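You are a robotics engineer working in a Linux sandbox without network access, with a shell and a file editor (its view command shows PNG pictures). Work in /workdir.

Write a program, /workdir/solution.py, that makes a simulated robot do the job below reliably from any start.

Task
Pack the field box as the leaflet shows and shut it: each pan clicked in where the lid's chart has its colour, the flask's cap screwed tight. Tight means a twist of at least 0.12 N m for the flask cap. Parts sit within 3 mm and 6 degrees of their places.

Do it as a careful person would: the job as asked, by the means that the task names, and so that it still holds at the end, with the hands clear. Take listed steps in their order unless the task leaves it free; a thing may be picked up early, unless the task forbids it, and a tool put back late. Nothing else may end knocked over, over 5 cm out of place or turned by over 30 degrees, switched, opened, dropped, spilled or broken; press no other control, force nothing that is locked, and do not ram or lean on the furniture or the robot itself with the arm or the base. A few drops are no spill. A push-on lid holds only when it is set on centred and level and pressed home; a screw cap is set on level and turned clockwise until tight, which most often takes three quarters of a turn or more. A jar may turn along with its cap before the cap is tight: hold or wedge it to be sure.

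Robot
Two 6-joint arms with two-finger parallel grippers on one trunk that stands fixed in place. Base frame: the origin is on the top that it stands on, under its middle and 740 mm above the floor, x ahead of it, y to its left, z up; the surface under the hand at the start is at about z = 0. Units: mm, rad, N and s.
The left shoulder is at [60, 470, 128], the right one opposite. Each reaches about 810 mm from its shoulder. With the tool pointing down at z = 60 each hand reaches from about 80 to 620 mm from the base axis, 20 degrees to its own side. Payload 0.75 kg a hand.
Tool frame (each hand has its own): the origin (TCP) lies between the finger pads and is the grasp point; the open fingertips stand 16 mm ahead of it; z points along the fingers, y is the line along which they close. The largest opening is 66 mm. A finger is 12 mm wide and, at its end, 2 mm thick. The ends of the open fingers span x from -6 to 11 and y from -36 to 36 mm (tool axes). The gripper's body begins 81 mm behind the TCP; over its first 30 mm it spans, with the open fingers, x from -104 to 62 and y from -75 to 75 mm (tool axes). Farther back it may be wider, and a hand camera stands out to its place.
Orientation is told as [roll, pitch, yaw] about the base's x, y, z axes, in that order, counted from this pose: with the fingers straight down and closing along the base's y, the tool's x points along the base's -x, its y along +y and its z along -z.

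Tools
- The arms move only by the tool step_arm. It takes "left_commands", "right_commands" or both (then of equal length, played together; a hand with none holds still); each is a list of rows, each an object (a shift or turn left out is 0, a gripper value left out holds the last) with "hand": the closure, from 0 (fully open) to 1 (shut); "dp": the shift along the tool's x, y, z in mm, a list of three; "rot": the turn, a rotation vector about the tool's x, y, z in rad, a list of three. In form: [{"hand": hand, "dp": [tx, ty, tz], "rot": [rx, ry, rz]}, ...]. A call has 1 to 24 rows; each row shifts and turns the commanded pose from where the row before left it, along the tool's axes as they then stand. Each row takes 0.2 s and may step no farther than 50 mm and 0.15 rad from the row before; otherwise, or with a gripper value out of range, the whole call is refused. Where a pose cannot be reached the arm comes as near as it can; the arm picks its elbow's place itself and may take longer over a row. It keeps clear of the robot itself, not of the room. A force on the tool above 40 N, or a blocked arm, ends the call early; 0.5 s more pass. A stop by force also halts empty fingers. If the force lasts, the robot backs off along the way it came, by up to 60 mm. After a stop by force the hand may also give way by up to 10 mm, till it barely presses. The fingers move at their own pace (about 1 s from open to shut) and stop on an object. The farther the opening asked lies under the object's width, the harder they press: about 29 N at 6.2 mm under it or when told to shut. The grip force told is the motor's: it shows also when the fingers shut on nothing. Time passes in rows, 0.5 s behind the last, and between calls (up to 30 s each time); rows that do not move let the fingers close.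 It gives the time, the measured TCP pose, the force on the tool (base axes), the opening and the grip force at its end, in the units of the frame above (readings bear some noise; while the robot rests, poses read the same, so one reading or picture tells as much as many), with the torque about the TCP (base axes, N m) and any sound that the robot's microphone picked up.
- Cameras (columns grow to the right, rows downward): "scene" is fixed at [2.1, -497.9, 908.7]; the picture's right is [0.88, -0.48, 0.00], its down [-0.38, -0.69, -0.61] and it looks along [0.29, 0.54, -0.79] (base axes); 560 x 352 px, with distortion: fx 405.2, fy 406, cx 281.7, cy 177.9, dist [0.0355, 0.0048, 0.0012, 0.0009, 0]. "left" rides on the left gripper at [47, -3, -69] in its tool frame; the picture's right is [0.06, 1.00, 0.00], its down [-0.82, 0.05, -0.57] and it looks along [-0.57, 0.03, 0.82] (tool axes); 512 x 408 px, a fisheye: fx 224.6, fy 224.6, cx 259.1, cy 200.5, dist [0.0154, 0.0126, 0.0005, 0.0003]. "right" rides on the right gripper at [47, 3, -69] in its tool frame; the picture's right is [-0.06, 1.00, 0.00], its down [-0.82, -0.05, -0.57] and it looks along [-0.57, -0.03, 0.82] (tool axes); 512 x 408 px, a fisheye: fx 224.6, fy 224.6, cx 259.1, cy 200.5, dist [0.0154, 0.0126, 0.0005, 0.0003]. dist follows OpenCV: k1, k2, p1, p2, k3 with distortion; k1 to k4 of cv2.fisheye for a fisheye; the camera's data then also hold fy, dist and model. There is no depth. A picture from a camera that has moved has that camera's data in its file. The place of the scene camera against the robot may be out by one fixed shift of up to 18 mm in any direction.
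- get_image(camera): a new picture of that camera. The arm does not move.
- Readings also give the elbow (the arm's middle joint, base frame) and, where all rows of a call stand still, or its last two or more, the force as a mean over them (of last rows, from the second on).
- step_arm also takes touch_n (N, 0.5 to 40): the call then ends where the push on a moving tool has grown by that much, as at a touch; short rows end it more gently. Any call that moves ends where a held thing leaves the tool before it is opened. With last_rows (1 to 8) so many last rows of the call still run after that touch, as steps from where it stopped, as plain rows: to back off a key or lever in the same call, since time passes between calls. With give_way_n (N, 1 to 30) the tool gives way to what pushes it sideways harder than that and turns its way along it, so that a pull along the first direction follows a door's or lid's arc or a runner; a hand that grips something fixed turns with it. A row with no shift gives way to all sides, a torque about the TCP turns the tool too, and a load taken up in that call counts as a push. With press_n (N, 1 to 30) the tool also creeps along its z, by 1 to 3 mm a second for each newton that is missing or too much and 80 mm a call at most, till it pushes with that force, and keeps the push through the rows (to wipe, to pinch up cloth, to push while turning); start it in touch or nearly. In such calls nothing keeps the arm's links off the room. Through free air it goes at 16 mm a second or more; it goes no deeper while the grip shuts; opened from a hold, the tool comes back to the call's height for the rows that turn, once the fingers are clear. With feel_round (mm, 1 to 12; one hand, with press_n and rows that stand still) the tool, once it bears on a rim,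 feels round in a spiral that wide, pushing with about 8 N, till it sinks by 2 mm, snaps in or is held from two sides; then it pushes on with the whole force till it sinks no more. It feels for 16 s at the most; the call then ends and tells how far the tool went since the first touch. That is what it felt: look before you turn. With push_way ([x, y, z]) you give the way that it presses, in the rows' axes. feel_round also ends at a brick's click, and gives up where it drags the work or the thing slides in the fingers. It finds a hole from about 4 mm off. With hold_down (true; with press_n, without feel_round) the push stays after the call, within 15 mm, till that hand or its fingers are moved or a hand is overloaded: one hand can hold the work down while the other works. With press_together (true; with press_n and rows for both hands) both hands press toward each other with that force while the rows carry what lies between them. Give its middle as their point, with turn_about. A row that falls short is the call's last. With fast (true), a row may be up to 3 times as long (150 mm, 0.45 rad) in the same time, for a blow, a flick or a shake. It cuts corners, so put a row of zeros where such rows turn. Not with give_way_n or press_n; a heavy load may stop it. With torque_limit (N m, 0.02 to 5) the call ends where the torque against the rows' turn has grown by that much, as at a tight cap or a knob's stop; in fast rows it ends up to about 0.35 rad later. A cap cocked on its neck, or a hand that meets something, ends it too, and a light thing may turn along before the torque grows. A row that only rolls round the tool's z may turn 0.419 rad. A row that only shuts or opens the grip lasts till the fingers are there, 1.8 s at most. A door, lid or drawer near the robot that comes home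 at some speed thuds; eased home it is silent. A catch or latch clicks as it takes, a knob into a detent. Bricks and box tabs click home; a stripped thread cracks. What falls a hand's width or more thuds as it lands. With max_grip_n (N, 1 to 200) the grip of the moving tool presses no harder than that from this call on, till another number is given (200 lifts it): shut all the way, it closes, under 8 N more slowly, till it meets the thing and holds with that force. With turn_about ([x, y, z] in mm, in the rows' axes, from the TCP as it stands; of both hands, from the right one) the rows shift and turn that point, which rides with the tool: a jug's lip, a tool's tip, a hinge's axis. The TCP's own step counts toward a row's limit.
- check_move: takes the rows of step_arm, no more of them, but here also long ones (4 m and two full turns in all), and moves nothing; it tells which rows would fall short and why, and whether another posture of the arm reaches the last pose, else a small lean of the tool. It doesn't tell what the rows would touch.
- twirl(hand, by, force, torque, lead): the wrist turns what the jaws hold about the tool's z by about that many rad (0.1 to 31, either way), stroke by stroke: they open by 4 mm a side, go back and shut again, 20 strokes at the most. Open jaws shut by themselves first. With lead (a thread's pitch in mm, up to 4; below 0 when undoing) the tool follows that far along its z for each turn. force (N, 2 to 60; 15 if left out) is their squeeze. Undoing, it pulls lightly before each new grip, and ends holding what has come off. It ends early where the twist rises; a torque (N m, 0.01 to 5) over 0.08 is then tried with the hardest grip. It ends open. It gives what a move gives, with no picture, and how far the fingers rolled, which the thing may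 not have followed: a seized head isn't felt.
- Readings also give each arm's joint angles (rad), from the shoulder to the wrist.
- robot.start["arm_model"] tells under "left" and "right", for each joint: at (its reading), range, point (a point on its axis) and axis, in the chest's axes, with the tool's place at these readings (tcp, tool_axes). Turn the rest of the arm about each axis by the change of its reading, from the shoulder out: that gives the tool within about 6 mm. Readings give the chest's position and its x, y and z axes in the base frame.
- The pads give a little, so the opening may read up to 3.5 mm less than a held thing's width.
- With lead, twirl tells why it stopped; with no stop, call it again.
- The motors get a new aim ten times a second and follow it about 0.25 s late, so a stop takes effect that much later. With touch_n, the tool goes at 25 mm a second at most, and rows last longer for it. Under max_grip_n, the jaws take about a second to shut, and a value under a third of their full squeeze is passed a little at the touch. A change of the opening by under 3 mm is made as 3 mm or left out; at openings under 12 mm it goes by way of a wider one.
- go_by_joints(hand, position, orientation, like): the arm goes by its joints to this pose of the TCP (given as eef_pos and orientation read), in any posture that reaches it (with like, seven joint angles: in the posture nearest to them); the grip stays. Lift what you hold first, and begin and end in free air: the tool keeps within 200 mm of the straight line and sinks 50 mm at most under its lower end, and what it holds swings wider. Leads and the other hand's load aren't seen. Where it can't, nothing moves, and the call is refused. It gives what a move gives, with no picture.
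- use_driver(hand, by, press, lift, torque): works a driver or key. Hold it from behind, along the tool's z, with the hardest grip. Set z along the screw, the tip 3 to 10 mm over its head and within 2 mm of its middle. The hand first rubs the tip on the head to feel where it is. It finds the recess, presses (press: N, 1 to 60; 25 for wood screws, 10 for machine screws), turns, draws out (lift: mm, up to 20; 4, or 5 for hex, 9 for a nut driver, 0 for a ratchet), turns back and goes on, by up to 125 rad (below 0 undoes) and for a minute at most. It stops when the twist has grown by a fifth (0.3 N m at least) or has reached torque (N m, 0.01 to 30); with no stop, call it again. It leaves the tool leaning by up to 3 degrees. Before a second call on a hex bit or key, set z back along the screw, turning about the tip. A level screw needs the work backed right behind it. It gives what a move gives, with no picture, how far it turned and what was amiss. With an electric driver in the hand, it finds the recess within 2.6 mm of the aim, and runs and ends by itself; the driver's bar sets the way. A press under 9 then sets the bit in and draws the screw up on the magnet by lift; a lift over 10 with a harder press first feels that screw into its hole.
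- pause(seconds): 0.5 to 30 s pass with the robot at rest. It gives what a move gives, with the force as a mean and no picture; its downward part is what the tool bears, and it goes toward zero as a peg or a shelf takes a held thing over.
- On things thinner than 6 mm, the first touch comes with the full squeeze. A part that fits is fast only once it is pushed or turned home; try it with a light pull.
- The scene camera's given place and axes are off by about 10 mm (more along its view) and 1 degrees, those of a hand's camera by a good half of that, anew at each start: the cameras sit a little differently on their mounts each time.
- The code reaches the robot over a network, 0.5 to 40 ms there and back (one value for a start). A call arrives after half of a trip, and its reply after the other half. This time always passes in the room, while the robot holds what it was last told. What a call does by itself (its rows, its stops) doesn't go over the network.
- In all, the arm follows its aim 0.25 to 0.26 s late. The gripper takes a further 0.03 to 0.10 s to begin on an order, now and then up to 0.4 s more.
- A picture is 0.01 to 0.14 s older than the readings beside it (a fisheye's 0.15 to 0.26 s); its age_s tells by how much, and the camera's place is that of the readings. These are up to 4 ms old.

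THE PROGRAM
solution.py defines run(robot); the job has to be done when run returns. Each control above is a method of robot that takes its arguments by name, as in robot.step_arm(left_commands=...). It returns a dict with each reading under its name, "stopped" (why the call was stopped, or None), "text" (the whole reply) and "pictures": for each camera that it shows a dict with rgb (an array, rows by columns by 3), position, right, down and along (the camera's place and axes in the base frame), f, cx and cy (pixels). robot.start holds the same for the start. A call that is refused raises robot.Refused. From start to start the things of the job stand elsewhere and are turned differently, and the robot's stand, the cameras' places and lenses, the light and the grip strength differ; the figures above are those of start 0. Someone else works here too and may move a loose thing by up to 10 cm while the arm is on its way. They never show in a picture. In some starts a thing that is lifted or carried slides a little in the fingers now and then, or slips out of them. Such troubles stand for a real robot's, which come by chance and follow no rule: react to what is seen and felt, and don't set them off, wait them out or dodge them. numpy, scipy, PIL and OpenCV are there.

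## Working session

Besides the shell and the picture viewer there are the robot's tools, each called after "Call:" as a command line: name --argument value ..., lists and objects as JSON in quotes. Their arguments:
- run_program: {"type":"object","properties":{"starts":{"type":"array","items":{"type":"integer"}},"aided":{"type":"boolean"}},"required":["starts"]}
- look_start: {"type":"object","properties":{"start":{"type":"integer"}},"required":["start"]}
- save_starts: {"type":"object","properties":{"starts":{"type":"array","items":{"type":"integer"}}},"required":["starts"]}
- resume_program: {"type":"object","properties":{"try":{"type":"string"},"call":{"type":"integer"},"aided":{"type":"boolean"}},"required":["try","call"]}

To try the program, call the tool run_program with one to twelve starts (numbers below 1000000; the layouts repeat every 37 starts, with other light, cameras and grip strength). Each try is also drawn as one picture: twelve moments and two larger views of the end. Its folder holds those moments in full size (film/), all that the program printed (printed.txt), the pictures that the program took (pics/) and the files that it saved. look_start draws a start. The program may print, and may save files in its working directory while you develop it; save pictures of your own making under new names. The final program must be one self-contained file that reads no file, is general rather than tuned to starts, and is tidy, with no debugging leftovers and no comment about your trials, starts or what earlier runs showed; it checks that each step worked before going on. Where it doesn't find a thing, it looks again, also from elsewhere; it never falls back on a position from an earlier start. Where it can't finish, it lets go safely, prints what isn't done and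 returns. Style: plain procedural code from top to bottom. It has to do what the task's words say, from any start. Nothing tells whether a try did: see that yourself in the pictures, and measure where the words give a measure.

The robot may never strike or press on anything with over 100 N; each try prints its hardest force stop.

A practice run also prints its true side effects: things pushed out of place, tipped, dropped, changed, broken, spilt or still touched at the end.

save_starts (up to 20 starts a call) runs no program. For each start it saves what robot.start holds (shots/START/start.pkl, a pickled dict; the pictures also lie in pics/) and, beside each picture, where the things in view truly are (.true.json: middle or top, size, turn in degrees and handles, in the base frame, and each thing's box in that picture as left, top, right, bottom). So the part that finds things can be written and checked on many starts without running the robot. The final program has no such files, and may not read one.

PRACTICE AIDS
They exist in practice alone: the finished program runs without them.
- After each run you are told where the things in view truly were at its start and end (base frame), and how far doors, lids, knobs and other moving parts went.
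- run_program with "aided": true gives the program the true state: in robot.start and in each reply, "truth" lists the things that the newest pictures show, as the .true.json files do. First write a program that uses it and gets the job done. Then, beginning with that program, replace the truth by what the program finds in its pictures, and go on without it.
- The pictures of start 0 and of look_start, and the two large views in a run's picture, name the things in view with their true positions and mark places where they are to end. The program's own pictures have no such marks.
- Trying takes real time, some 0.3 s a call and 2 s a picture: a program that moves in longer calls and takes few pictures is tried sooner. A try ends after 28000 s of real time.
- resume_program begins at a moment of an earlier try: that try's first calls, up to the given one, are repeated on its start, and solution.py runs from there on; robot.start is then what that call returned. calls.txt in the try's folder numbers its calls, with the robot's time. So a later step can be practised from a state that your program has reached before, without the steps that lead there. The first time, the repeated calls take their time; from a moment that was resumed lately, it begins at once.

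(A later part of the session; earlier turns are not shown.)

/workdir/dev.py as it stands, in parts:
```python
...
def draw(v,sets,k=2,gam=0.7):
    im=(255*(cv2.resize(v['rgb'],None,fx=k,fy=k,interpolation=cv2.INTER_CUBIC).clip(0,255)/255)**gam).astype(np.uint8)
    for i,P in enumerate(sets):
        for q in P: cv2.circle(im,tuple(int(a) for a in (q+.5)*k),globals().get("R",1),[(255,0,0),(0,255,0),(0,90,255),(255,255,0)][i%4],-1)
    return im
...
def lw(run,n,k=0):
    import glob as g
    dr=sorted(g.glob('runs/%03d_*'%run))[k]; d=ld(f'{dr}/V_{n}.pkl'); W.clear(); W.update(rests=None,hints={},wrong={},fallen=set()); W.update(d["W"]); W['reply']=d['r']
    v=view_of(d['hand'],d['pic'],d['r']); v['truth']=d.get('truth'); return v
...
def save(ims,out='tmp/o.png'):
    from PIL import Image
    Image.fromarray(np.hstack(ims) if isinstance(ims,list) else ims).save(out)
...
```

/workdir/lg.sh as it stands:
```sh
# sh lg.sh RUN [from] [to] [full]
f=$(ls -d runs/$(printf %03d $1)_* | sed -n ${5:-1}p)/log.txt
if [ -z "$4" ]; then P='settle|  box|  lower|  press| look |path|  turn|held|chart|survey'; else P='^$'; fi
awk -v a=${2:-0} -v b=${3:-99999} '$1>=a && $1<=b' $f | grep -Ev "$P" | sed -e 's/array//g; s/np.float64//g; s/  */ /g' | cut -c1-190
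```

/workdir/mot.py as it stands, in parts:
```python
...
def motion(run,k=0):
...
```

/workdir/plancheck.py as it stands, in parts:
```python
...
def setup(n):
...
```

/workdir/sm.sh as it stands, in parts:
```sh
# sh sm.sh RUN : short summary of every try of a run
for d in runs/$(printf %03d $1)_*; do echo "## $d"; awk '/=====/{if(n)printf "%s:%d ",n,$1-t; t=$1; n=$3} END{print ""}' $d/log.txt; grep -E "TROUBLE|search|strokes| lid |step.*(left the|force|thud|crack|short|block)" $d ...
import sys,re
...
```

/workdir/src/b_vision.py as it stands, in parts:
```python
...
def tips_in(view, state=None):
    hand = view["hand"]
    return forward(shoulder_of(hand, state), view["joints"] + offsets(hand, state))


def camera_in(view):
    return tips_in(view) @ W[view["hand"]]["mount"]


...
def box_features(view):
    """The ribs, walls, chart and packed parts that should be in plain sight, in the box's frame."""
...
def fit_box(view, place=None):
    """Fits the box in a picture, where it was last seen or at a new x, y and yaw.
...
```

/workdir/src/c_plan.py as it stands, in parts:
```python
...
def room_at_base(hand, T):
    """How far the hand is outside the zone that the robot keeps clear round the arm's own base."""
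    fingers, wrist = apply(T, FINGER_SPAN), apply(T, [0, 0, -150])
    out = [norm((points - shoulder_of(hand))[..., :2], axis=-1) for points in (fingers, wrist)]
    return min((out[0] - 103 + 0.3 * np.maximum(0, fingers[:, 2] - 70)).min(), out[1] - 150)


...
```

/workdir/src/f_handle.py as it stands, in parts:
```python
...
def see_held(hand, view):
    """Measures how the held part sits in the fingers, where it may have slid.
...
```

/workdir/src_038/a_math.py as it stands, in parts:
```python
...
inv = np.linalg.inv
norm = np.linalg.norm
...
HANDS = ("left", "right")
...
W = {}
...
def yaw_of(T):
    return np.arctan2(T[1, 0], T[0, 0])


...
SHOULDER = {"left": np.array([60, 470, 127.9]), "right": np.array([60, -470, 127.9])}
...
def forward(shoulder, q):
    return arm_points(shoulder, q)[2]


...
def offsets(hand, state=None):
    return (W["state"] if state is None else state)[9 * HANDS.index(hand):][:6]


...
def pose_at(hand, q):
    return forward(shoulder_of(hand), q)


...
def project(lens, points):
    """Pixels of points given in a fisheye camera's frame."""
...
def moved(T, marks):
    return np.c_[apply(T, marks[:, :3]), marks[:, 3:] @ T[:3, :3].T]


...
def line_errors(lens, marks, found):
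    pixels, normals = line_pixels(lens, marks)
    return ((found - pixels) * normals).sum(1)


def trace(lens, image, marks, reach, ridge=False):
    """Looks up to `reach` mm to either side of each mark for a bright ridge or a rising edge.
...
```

```bash
cd /workdir && sh lg.sh 40 60 200 full 2 | grep -v " box " | cut -c1-230 | head -60; sh lg.sh 40 80 205 full 1 | grep -v " box \|settle\|path" | cut -c1-150 | head -60
```

```text
 69.2 path 0 10.44 [20. 20.]
 71.4 look 9 left [197.34 386.52 44.9 ]
 71.4 seen lemon pan 1.00 (([-0.88, 1.72, -0.25]), (0.0)) ([165.0, 390.0, 7.0], 3.0, 0, [0.0, 13.0], ([-300.99, -160.97, 7. ]))
 71.4 settle [32.2 -4.19 26.86 -0.04 0.3 0.42] [ 4.71 -15.39 0.04] [ 3.5 11. 8. ]
 72.7 settle [ 2.86 0.51 2.46 -0.06 -0.44 -0.02] [ 2.99 -12.12 3.11] [4.57 8.96 9.92]
 73.4 step [] left hand out of reach, approached as far as the arm can: row 1 (row 1: the arm would meet the robot's body; short by 3.0 mm and 0.017 rad)
 73.4 settle [ 1.96 0.51 13.86 -0.01 -0.44 0.05] [ 2.99 -12.12 3.11] [4.57 8.96 9.92]
 74.1 step [] left hand out of reach, approached as far as the arm can: row 1 (row 1: the arm would meet the robot's body; short by 17.0 mm and 0.017 rad)
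 74.1 TROUBLE lemon pan the fingers did not get round the lemon pan
 75.6 step [] left hand out of reach, approached as far as the arm can: row 1 (row 1: the arm would meet the robot's body; short by 13.0 mm and 0.017 rad)
 77.6 plan lemon pan 11.06 11.06 ('left', 41) [-0. -2.8 6.3 -1.85 -1.85 -0.62] None
 83.5 path 0 8.98 [20. 20.]
 84.7 look 10 left [192.94 390.09 48.97]
 84.7 seen lemon pan 1.00 (([ 0.02, -0.22, 0.1 ]), (0.0)) ([165.0, 390.0, 7.0], 3.0, 0, [0.0, 13.0], ([-300.99, -160.97, 7. ]))
 84.7 settle [27.78 -0.4 30.83 -0.16 -0.05 -0.07] [ 4.41 2.42 -4.65] [ 3.69 6.6 11.53]
 85.9 settle [ 2.42 2.11 1.07 -0.05 0.08 0.08] [-0.62 1.66 -1.73] [ 5.95 6.6 13.35]
 86.8 settle [ 1.11 -0.05 1.08 -0.14 0.19 -0.19] [-1.35 0.79 0.81] [ 5.95 7.14 13.6 ]
 86.8 settle [ 1.11 -0.05 13.08 -0.14 0.19 -0.19] [-1.35 0.79 0.81] [ 5.95 7.14 13.6 ]
 87.6 step [] left hand out of reach, approached as far as the arm can: row 1 (row 1: the arm would meet the robot's body; short by 11.0 mm and 0.017 rad)
 87.6 TROUBLE lemon pan the fingers did not get round the lemon pan
 90.8 plan lemon pan 12.45 12.45 ('left', 41) [-0. -2.8 6.3 -1.85 -1.85 -0.62] None
 96.6 path 0 9.10 [20. 20.]
 97.8 look 11 left [190.69 388.96 45.29]
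 97.8 seen lemon pan 1.00 (([-0.44, -0.25, -0.27]), (0.0)) ([165.0, 390.0, 7.0], 3.0, 0, [0.0, 13.0], ([-300.99, -160.97, 7. ]))
 97.8 settle [25.97 -1.28 27.42 0.21 0.6 0.69] [ 5.79 -3.81 -10.75] [ 5.95 7.72 13.6 ]
 98.8 step [] left hand out of reach, approached as far as the arm can: row 2 (row 2: the arm would meet the robot's body; short by 4.0 mm and 0.0 rad)
 98.8 settle [ 1.48 -2.31 15.94 0.1 0.2 -0.2 ] [ 5.79 -3.81 -10.75] [ 5.95 7.72 13.6 ]
 99.5 step [] left hand out of reach, approached as far as the arm can: row 1 (row 1: the arm would meet the robot's body; short by 20.0 mm and 0.017 rad)
 99.5 TROUBLE lemon pan the fingers did not get round the lemon pan
 101.0 step [] left hand out of reach, approached as far as the arm can: row 1 (row 1: the arm would meet the robot's body; short by 13.0 mm and 0.017 rad)
 103.0 plan lemon pan 14.02 14.02 ('left', 41) [-0. -2.8 6.3 -1.85 -1.85 -0.62] None
 108.7 path 0 8.84 [20. 20.]
 109.9 look 12 left [191.55 390.68 45.84]
 109.9 seen lemon pan 1.00 (([0.27, 0.24, 0.39]), (0.0)) ([165.0, 390.0, 7.0], 3.0, 0, [0.0, 13.0], ([-300.99, -160.97, 7. ]))
 109.9 settle [26.56 0.2 27.59 -0.19 0.3 -0.08] [ 2.26 -3.55 -17.42] [ 3.74 7.25 11.81]
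 111.0 step [] left hand out of reach, approached as far as the arm can: row 2 (row 2: the arm would meet the robot's body; short by 5.0 mm and 0.0 rad)
 111.0 settle [ 3.06 -0.11 15.29 -0.3 -0.16 -0.06] [ 2.26 -3.55 -17.42] [ 3.74 7.25 11.81]
 111.7 step [] left hand out of reach, approached as far as the arm can: row 1 (row 1: the arm would meet the robot's body; short by 16.0 mm and 0.017 rad)
 111.7 TROUBLE lemon pan the fingers did not get round the lemon pan
 113.1 step [] left hand out of reach, approached as far as the arm can: row 1 (row 1: the arm would meet the robot's body; short by 11.0 mm and 0.017 rad)
 115.2 plan lemon pan 15.52 15.52 ('left', 41) [-0. -2.8 6.3 -1.85 -1.85 -0.62] None
 121.3 path 0 8.95 [20. 20.]
 122.5 look 13 left [193.88 391.94 50.44]
 122.5 seen lemon pan 1.00 (([0.25, 0.5 , 0.02]), (0.0)) ([165.0, 390.0, 7.0], 3.0, 0, [0.0, 13.0], ([-300.99, -160.97, 7. ]))
 122.5 settle [28.65 0.96 32.17 0.03 -0.21 -0.08] [ -1.94 11.96 -17.9 ] [ 2.29 6.6 10.24]
 123.6 step [] left hand out of reach, approached as far as the arm can: row 2 (row 2: the arm would meet the robot's body; short by 6.0 mm and 0.0 rad)
 123.6 settle [ 3.11 -0.34 15.58 -0.12 -0.1 -0.18] [ -1.94 11.96 -17.9 ] [ 2.29 6.6 10.24]
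 124.3 step [] left hand out of reach, approached as far as the arm can: row 1 (row 1: the arm would meet the robot's body; short by 17.0 mm and 0.017 rad)
 124.3 TROUBLE lemon pan the fingers did not get round the lemon pan
 125.7 step [] left hand out of reach, approached as far as the arm can: row 1 (row 1: the arm would meet the robot's body; short by 19.0 mm and 0.017 rad)
 127.8 plan lemon pan 17.13 17.13 ('left', 41) [-0. -2.8 6.3 -1.85 -1.85 -0.62] None
 134.1 path 0 8.95 [20. 20.]
 135.2 look 14 left [191.2 392.53 43.5 ]
 135.2 seen lemon pan 1.00 (([-0.08, -0.11, -0.15]), (0.0)) ([165.0, 390.0, 7.0], 3.0, 0, [0.0, 13.0], ([-300.99, -160.97, 7. ]))
 135.2 settle [26.05 1.66 25.37 0.41 1.02 -0.17] [ -2.07 -10.11 -27.92] [ 2.1 11.95 10.76]
 136.5 settle [ 1.56 -0.48 0.95 -0.22 -0.04 -0.08] [ -2.79 -10.18 -25.62] [ 2.55 11.94 12.19]
 137.4 settle [-0.4 -0.86 0.71 0.33 0.79 0.05] [ -0.33 -10.03 -25.62] [ 2.55 12.03 12.19]
 137.4 settle [-0.4 -0.86 12.71 0.33 0.79 0.05] [ -0.33 -10.03 -25.62] [ 2.55 12.03 12.19]
 138.4 settle [-0.64 -0.54 0.39 -0.07 0.09 0.28] [ -0.64 -9.29 -26.25] [ 2.35 12.49 11.8 ]
 139.3 closed 31.00 31.10
 81.3 closed 30.90 22.80
 85.4 look 12 left [286.12 90.41 99.29]
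 87.4 look 13 left [380.31 1.4 51.41]
 87.4 held 1.00 [-0.2 -0.31 0.19 -0.39 0.28 0.4 ]
 90.7 look 14 left [379.69 -28.44 17.56]
 90.7 held 1.00 [-0.04 -0.04 -0.07 0.09 0.09 0. ]
 90.7 hover [-1.93 -1.31 5.71 0.69 -0.11 -0.09] [ 0.18 -3.27 6.39] ([374.0, -26.0, 16.0], 161.0, 1, [9.0, 23.0], ([-100.57, 40.93, 16. ]))
 97.7 lower [-0.21 0.4 1.37 0.17 0.38 -0.17] [-4.03 6.42 3.13]
 98.9 lower [-0.22 0.37 1.37 0.11 0.4 -0.01] [-5.11 8.24 6.53]
 100.4 press [ 0.08 -0.05 -0.12 0.13 0.07 0.25] [-4.74 8.1 13.13]
 102.0 press [-0.03 -0.07 -0.22 0.08 0.09 0.24] [-1.89 3.48 18.42]
 103.5 press [-0.18 -0.02 -0.53 -0.11 0.22 0.1 ] [-0.89 1.41 23.55]
 104.8 press [-0.02 0.05 -0.94 -0.24 0.33 -0.04] [ 0.06 0.29 27.11]
 105.8 look 15 left [379.45 -25.6 13.55]
 105.8 held 1.00 [ 0.01 0.13 0.74 -1.27 -0.29 -0.31]
 105.8 hover [-1.1 -0.47 2.47 -0.55 0.11 -0.78] [ 0.22 -3.53 5.58] ([373.0, -23.0, 13.0], 162.0, 1, [6.0, 20.0], ([-100.26, 39.97, 13. ]))
 110.2 lower [ 0.12 -0.86 6.82 0.03 0.16 -0.33] [-1.59 2.8 0.99]
 111.3 lower [ 0.1 -0.81 4.2 0.16 0.24 -0.03] [-2.83 4.15 3.24]
 112.4 lower [ 0.32 -1.03 4.13 0.12 0.13 0.02] [-3.1 3.91 6.46]
 114.0 press [-0.76 0.26 -0.64 0.11 0.27 -0.22] [-4.72 7.69 14.2 ]
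 115.5 press [-1.16 0.62 -0.86 0.35 0.3 -0.02] [-1.24 1.37 21.16]
 117.1 press [-1.24 0.59 -0.84 0.3 0.2 0.09] [ 0.66 -1.02 27.54]
 118.6 press [-1.21 0.68 -0.88 0.16 0.49 0.19] [ 1.02 -1.39 33.24]
 120.0 press [-1.3 0.6 -0.78 0.26 0.45 0.32] [-1.76 2.37 32.05]
 121.3 press [-1.2 0.6 -0.78 0.26 0.45 0.43] [ 2.22 -3.09 37.8 ]
 126.5 TROUBLE lemon pan the lemon pan did not click in
 128.0 plan lemon pan 0.86 0.86 ('right', 2) [ 0. 3.45 6.09 2.13 -2.13 0.19] None
 143.4 look 16 right [370.3 3.82 38.86]
 143.4 seen lemon pan 0.98 (([-0.08, 1.67, 1.2 ]), (0.0)) ([373.0, -23.0, 13.0], 164.0, 0, [6.0, 20.0], ([-100.26, 39.97, 13. ]))
 148.5 closed 30.90 23.00
 150.4 look 17 right [372.88 7.32 53.94]
 152.0 look 18 right [373.54 4.29 49.59]
 152.0 held 1.00 [ 0.01 0.47 0.49 0.34 -0.2 0.43]
 154.3 look 19 right [375.57 -24.46 16.88]
 154.3 held 1.00 [ 0.02 0.02 -0.02 -0.01 -0.18 -0.09]
 154.3 hover [-1.59 -0.96 6.64 0.26 0.83 -0.37] [0.02 2.98 5.54] ([373.0, -25.0, 17.0], 161.0, 0, [11.0, 24.0], ([-100.57, 40.93, 17. ]))
 161.3 lower [ 0.13 0.64 3.12 -0.16 -0.61 0.38] [-0.8 -1.45 1.06]
 162.4 lower [ 0.82 0.71 0.91 -0.11 -0.64 -0. ] [-1.76 -2.42 3.75]
 164.0 press [-0.04 0.21 -0.22 0.03 0.11 -0. ] [-1.64 -2.8 10.69]
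 165.5 press [-0.05 0.39 -0.42 0.03 0.11 -0.12] [-0.55 -0.73 18.28]
 167.1 press [-0.25 0.44 -0.58 0.23 0.35 -0.33] [-1.38 -2.86 22.11]
 168.4 step ['heard: snap'] None
 168.4 press [-0.56 0.4 -1.37 0.12 0.38 -0.35] [ 0.48 -0.63 22.66]
 173.1 look 20 right [398.33 0.93 57.14]
 173.1 after lemon pan 1.00 [-0.04 -0.09 -0.01 -0.22 0.15 -0.73] ([373.0, -23.0, 12.0], 161.0, 0, [5.0, 18.0], ([-100.26, 39.97, 12. ]))
 173.1 ===== tangerine pan
 173.1 plan tangerine pan 0.68 0.68 ('left', 1) [-0. -3.5 6. 2.22 2.22 0. ] None
 189.1 look 21 left [303.97 276.22 53.39]
 189.1 seen tangerine pan 0.96 (([ 2.24, 1.95, -0.27]), (0.0)) ([300.0, 282.0, 11.0], -86.0, 0, [4.0, 17.0], ([ 63.42, -227.54, 11. ]))
 193.2 closed 30.90 23.10
 198.4 look 22 left [368.79 146.48 74.81]
 202.6 look 23 left [371.3 7.35 52.31]
 202.6 held 1.00 [-0.01 0.47 0.08 -0.17 0.06 0.12]
```

```bash
cd /workdir && cat > tmp/a.py <<'E'
exec(open('dev.py').read())
exec(open('mot.py').read())
ims=[]
for n in (114,115):
    v=lw(40,n,0); see_held('left',v)
    s,E,st,sp=fit_box(v); box=tips_in(v)@inv(E)
    G=box_features(v); cam=inv(camera_in(v))@box
    ok,bad=[],[]
    for marks,image,ridge in G:
        m=moved(cam,marks); f,c=trace(v['lens'],image,m,1.4,ridge); e=line_errors(v['lens'],m,f)
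        good=(c>0.02)&(abs(e)<1.8); p=project(v['lens'],m[:,:3]); ok+=list(p[good]); bad+=list(p[~good]); print(len(marks),good.sum())
    R=2; ims.append(draw(v,[np.array(bad),np.array(ok)],k=2,gam=0.6)[:700,100:900])
save(ims)
lw(40,14,1); h='left'; print(W['state'][:9])
for r in motion(40,1):
    if 70<r['t0']<139 and (r['stopped'] or 'grasp' in r['who'][:4] and 'settle' in r['who'] or 'nudge' in r['who']):
        q=r['aims'][-1]; T=forward(SHOULDER[h],q); S=W['state'].copy(); true=room_at_base(h,pose_at(h,q+offsets(h))); W['state'][:9]=0
        print(r['t0'],(r['stopped'] or '')[:10],T[:3,3],'aim %.1f true %.1f reached %.1f'%(room_at_base(h,T),true,room_at_base(h,forward(SHOULDER[h],r['q1']))),r['q1']); W['state']=S
E
cat mot.py; python tmp/a.py | cut -c1-200
```

```text
exec(open('dev.py').read())
def motion(run,k=0):
    R=[]
    for f in sorted(glob.glob("runs/%03d_*/motion.pkl"%run))[k:k+1]:
        f=open(f,'rb')
        while True:
            try: R.append(pickle.load(f))
            except EOFError: break
    return R
held 0.9629629629629629 [ 0.08  0.31  0.48  0.37  0.21 -0.07]
  box 65 92 [ 0.36 -0.48  0.29 -0.03 -0.17 -0.38] None
7 6
3 3
34 29
12 6
7 0
2 2
4 3
6 6
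17 16
held 0.8148148148148148 [-0.56 -0.23 -0.35  0.09 -0.27  0.32]
  box 50 77 [ 0.1  -0.51  0.29 -0.65 -0.01 -0.51] None
7 5
3 3
30 25
7 0
2 2
5 3
8 8
15 13
[-0.    0.   -0.    0.01  0.01  0.01  0.14 -0.85  0.61]
71.4  [164.8  389.35  20.96] aim 5.9 true 6.2 reached 10.4 [-0.29 -0.    2.47 -0.22  1.28 -0.23]
72.7  [161.08 389.61  17.19] aim 2.6 true 2.8 reached 9.3 [-0.29 -0.    2.47 -0.22  1.28 -0.23]
73.4  [161.08 389.68   5.33] aim -0.6 true -0.7 reached 8.8 [-0.3  -0.    2.47 -0.22  1.27 -0.23]
84.7  [162.59 389.66  16.01] aim 4.1 true 4.3 reached 9.9 [-0.29  0.01  2.47 -0.22  1.28 -0.22]
85.9  [162.12 388.08  17.1 ] aim 3.4 true 3.6 reached 9.3 [-0.3   0.01  2.47 -0.22  1.28 -0.22]
86.8  [159.98 388.71   3.15] aim -1.2 true -1.3 reached 7.9 [-0.3   0.01  2.47 -0.22  1.27 -0.22]
97.8  [163.4  389.5   17.17] aim 5.5 true 5.7 reached 10.6 [-0.31  0.    2.46 -0.23  1.29 -0.24]
98.8  [164.34 390.78   5.19] aim 2.3 true 2.2 reached 10.4 [-0.31  0.    2.46 -0.23  1.29 -0.24]
109.9  [165.93 389.15  18.8 ] aim 8.2 true 8.5 reached 11.1 [-0.29 -0.    2.46 -0.22  1.29 -0.22]
111.0  [166.   389.15   6.72] aim 4.7 true 4.9 reached 9.8 [-0.29  0.    2.47 -0.22  1.28 -0.23]
122.5  [166.1  388.53  16.44] aim 8.2 true 8.5 reached 11.8 [-0.29  0.    2.46 -0.22  1.29 -0.23]
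123.6  [166.03 388.6    4.33] aim 5.1 true 5.0 reached 9.7 [-0.3   0.    2.47 -0.22  1.28 -0.23]
135.2  [170.82 386.4   21.23] aim 12.7 true 12.9 reached 9.3 [-0.3   0.01  2.47 -0.22  1.28 -0.22]
136.5  [172.1  386.72  21.71] aim 15.3 true 15.6 reached 8.4 [-0.3   0.02  2.47 -0.22  1.28 -0.24]
137.4  [169.67 387.81   7.36] aim 7.4 true 7.6 reached 3.6 [-0.3   0.05  2.49 -0.23  1.22 -0.22]
```

View /workdir/tmp/o.png

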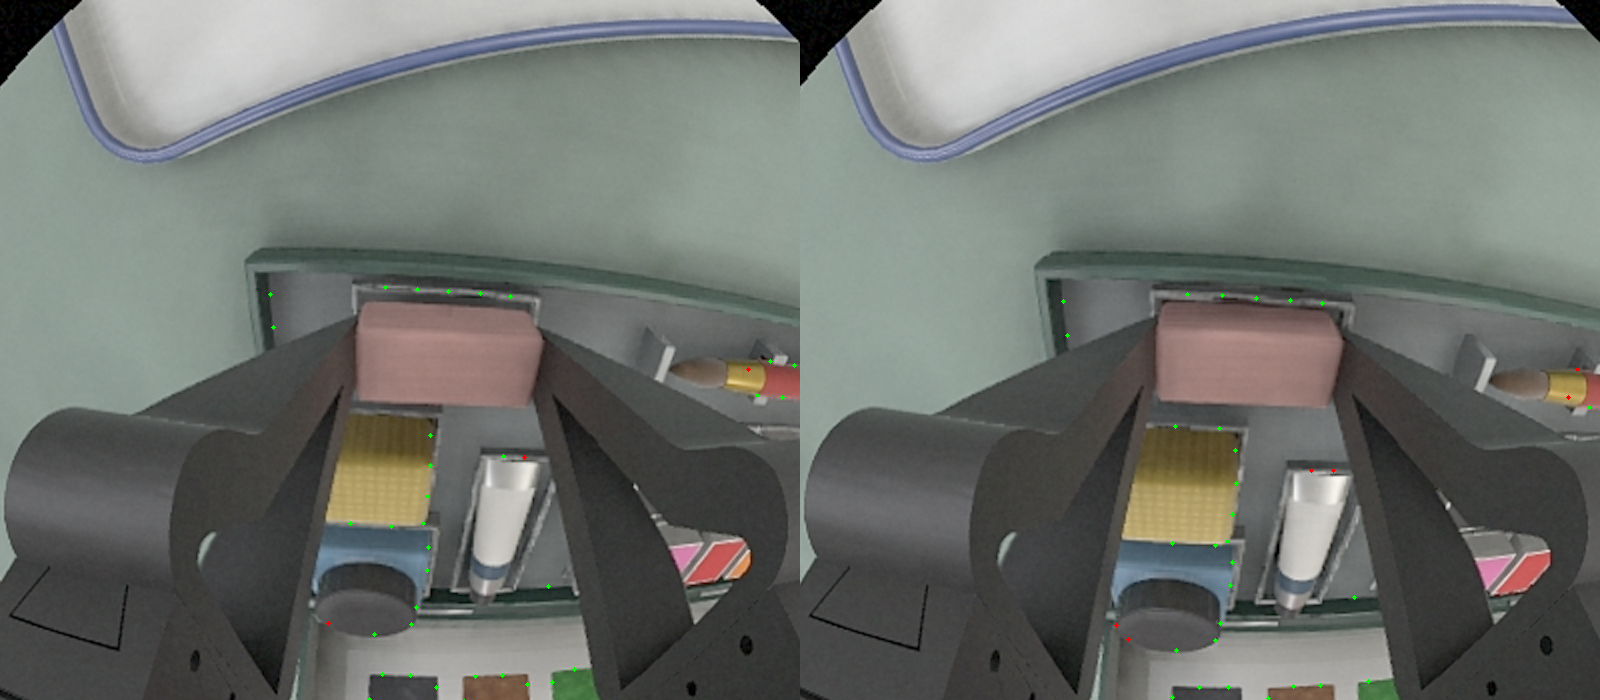

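```bash
cd /workdir && cat > tmp/a.py <<'E'
import sys
src=open('plancheck.py').read().split("if __name__")[0]; exec(src)
out=[]
for n in range(37):
    setup(n)
    for k,T in W['loose'].items():
        for h in HANDS:
            r=norm((T[:3,3]-SHOULDER[h])[:2])
            if r<185: out.append((round(r),n,k,T[:2,3],round(np.degrees(yaw_of(T)))))
for o in sorted(out,key=first): print(o)
E
python tmp/a.py | sed -e 's/array//g; s/np.float64//g; s/  */ /g'; grep -h "meet the robot" runs/0*/log.txt | wc -l;  grep -l "meet the robot" runs/0*/log.txt; grep -n -i "check_move" *.py | head
```

```text
(127, 23, 'vermilion pan', ([126., 361.]), 132)
(129, 6, 'lemon pan', ([106., 349.]), 112)
(131, 17, 'lemon pan', ([115., 351.]), 160)
(132, 2, 'lemon pan', ([165., 390.]), 93)
(136, 14, 'lemon pan', ([181., 407.]), 143)
(136, 27, 'vermilion pan', ([128., 352.]), 166)
(141, 0, 'lemon pan', ([173., 386.]), 116)
(141, 8, 'lemon pan', ([187., 409.]), -160)
(146, 18, 'vermilion pan', ([196., 416.]), 86)
(146, 34, 'lemon pan', ([118., 336.]), -3)
(147, 26, 'vermilion pan', ([169., 372.]), -90)
(151, 19, 'lemon pan', ([136., 339.]), -46)
(151, 36, 'vermilion pan', ([108., 327.]), 30)
(152, 30, 'vermilion pan', ([192., 394.]), -23)
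(160, 4, 'vermilion pan', ([114., 319.]), 119)
(163, 5, 'vermilion pan', ([112., 316.]), 81)
(166, 22, 'vermilion pan', ([182., 357.]), 98)
(172, 1, 'vermilion pan', ([121., 309.]), 140)
(173, 11, 'lagoon pan', ([209., 382.]), -8)
(174, 1, 'lagoon pan', ([216., 394.]), -4)
(174, 3, 'lagoon pan', ([216., 394.]), -4)
(174, 4, 'lagoon pan', ([216., 394.]), -4)
(174, 5, 'lagoon pan', ([216., 394.]), -4)
(174, 6, 'lagoon pan', ([216., 394.]), -4)
(174, 7, 'lagoon pan', ([216., 394.]), -4)
(174, 12, 'lagoon pan', ([216., 394.]), -4)
(174, 13, 'lagoon pan', ([216., 394.]), -4)
(174, 23, 'lagoon pan', ([216., 394.]), -4)
(174, 24, 'lagoon pan', ([216., 394.]), -4)
(174, 27, 'lagoon pan', ([216., 394.]), -4)
(174, 28, 'lagoon pan', ([216., 394.]), -4)
(174, 31, 'lagoon pan', ([216., 394.]), -4)
(174, 33, 'lagoon pan', ([216., 394.]), -4)
(174, 34, 'lagoon pan', ([216., 394.]), -4)
(174, 36, 'lagoon pan', ([216., 394.]), -4)
(176, 14, 'vermilion pan', ([171., 334.]), 37)
(176, 28, 'lemon pan', ([ 94., 297.]), 41)
(176, 32, 'lemon pan', ([177., 338.]), 30)
(178, 3, 'lemon pan', ([103., 297.]), -60)
(178, 9, 'lagoon pan', ([221., 395.]), -3)
(183, 13, 'lemon pan', ([113., 295.]), -133)
(183, 19, 'lagoon pan', ([229., 399.]), -4)
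61
runs/030_start0/log.txt
runs/040_start2/log.txt
exp9.py:14:    t=W['robot'].check_move(left_commands=rows_to(h,poses))['text']
```

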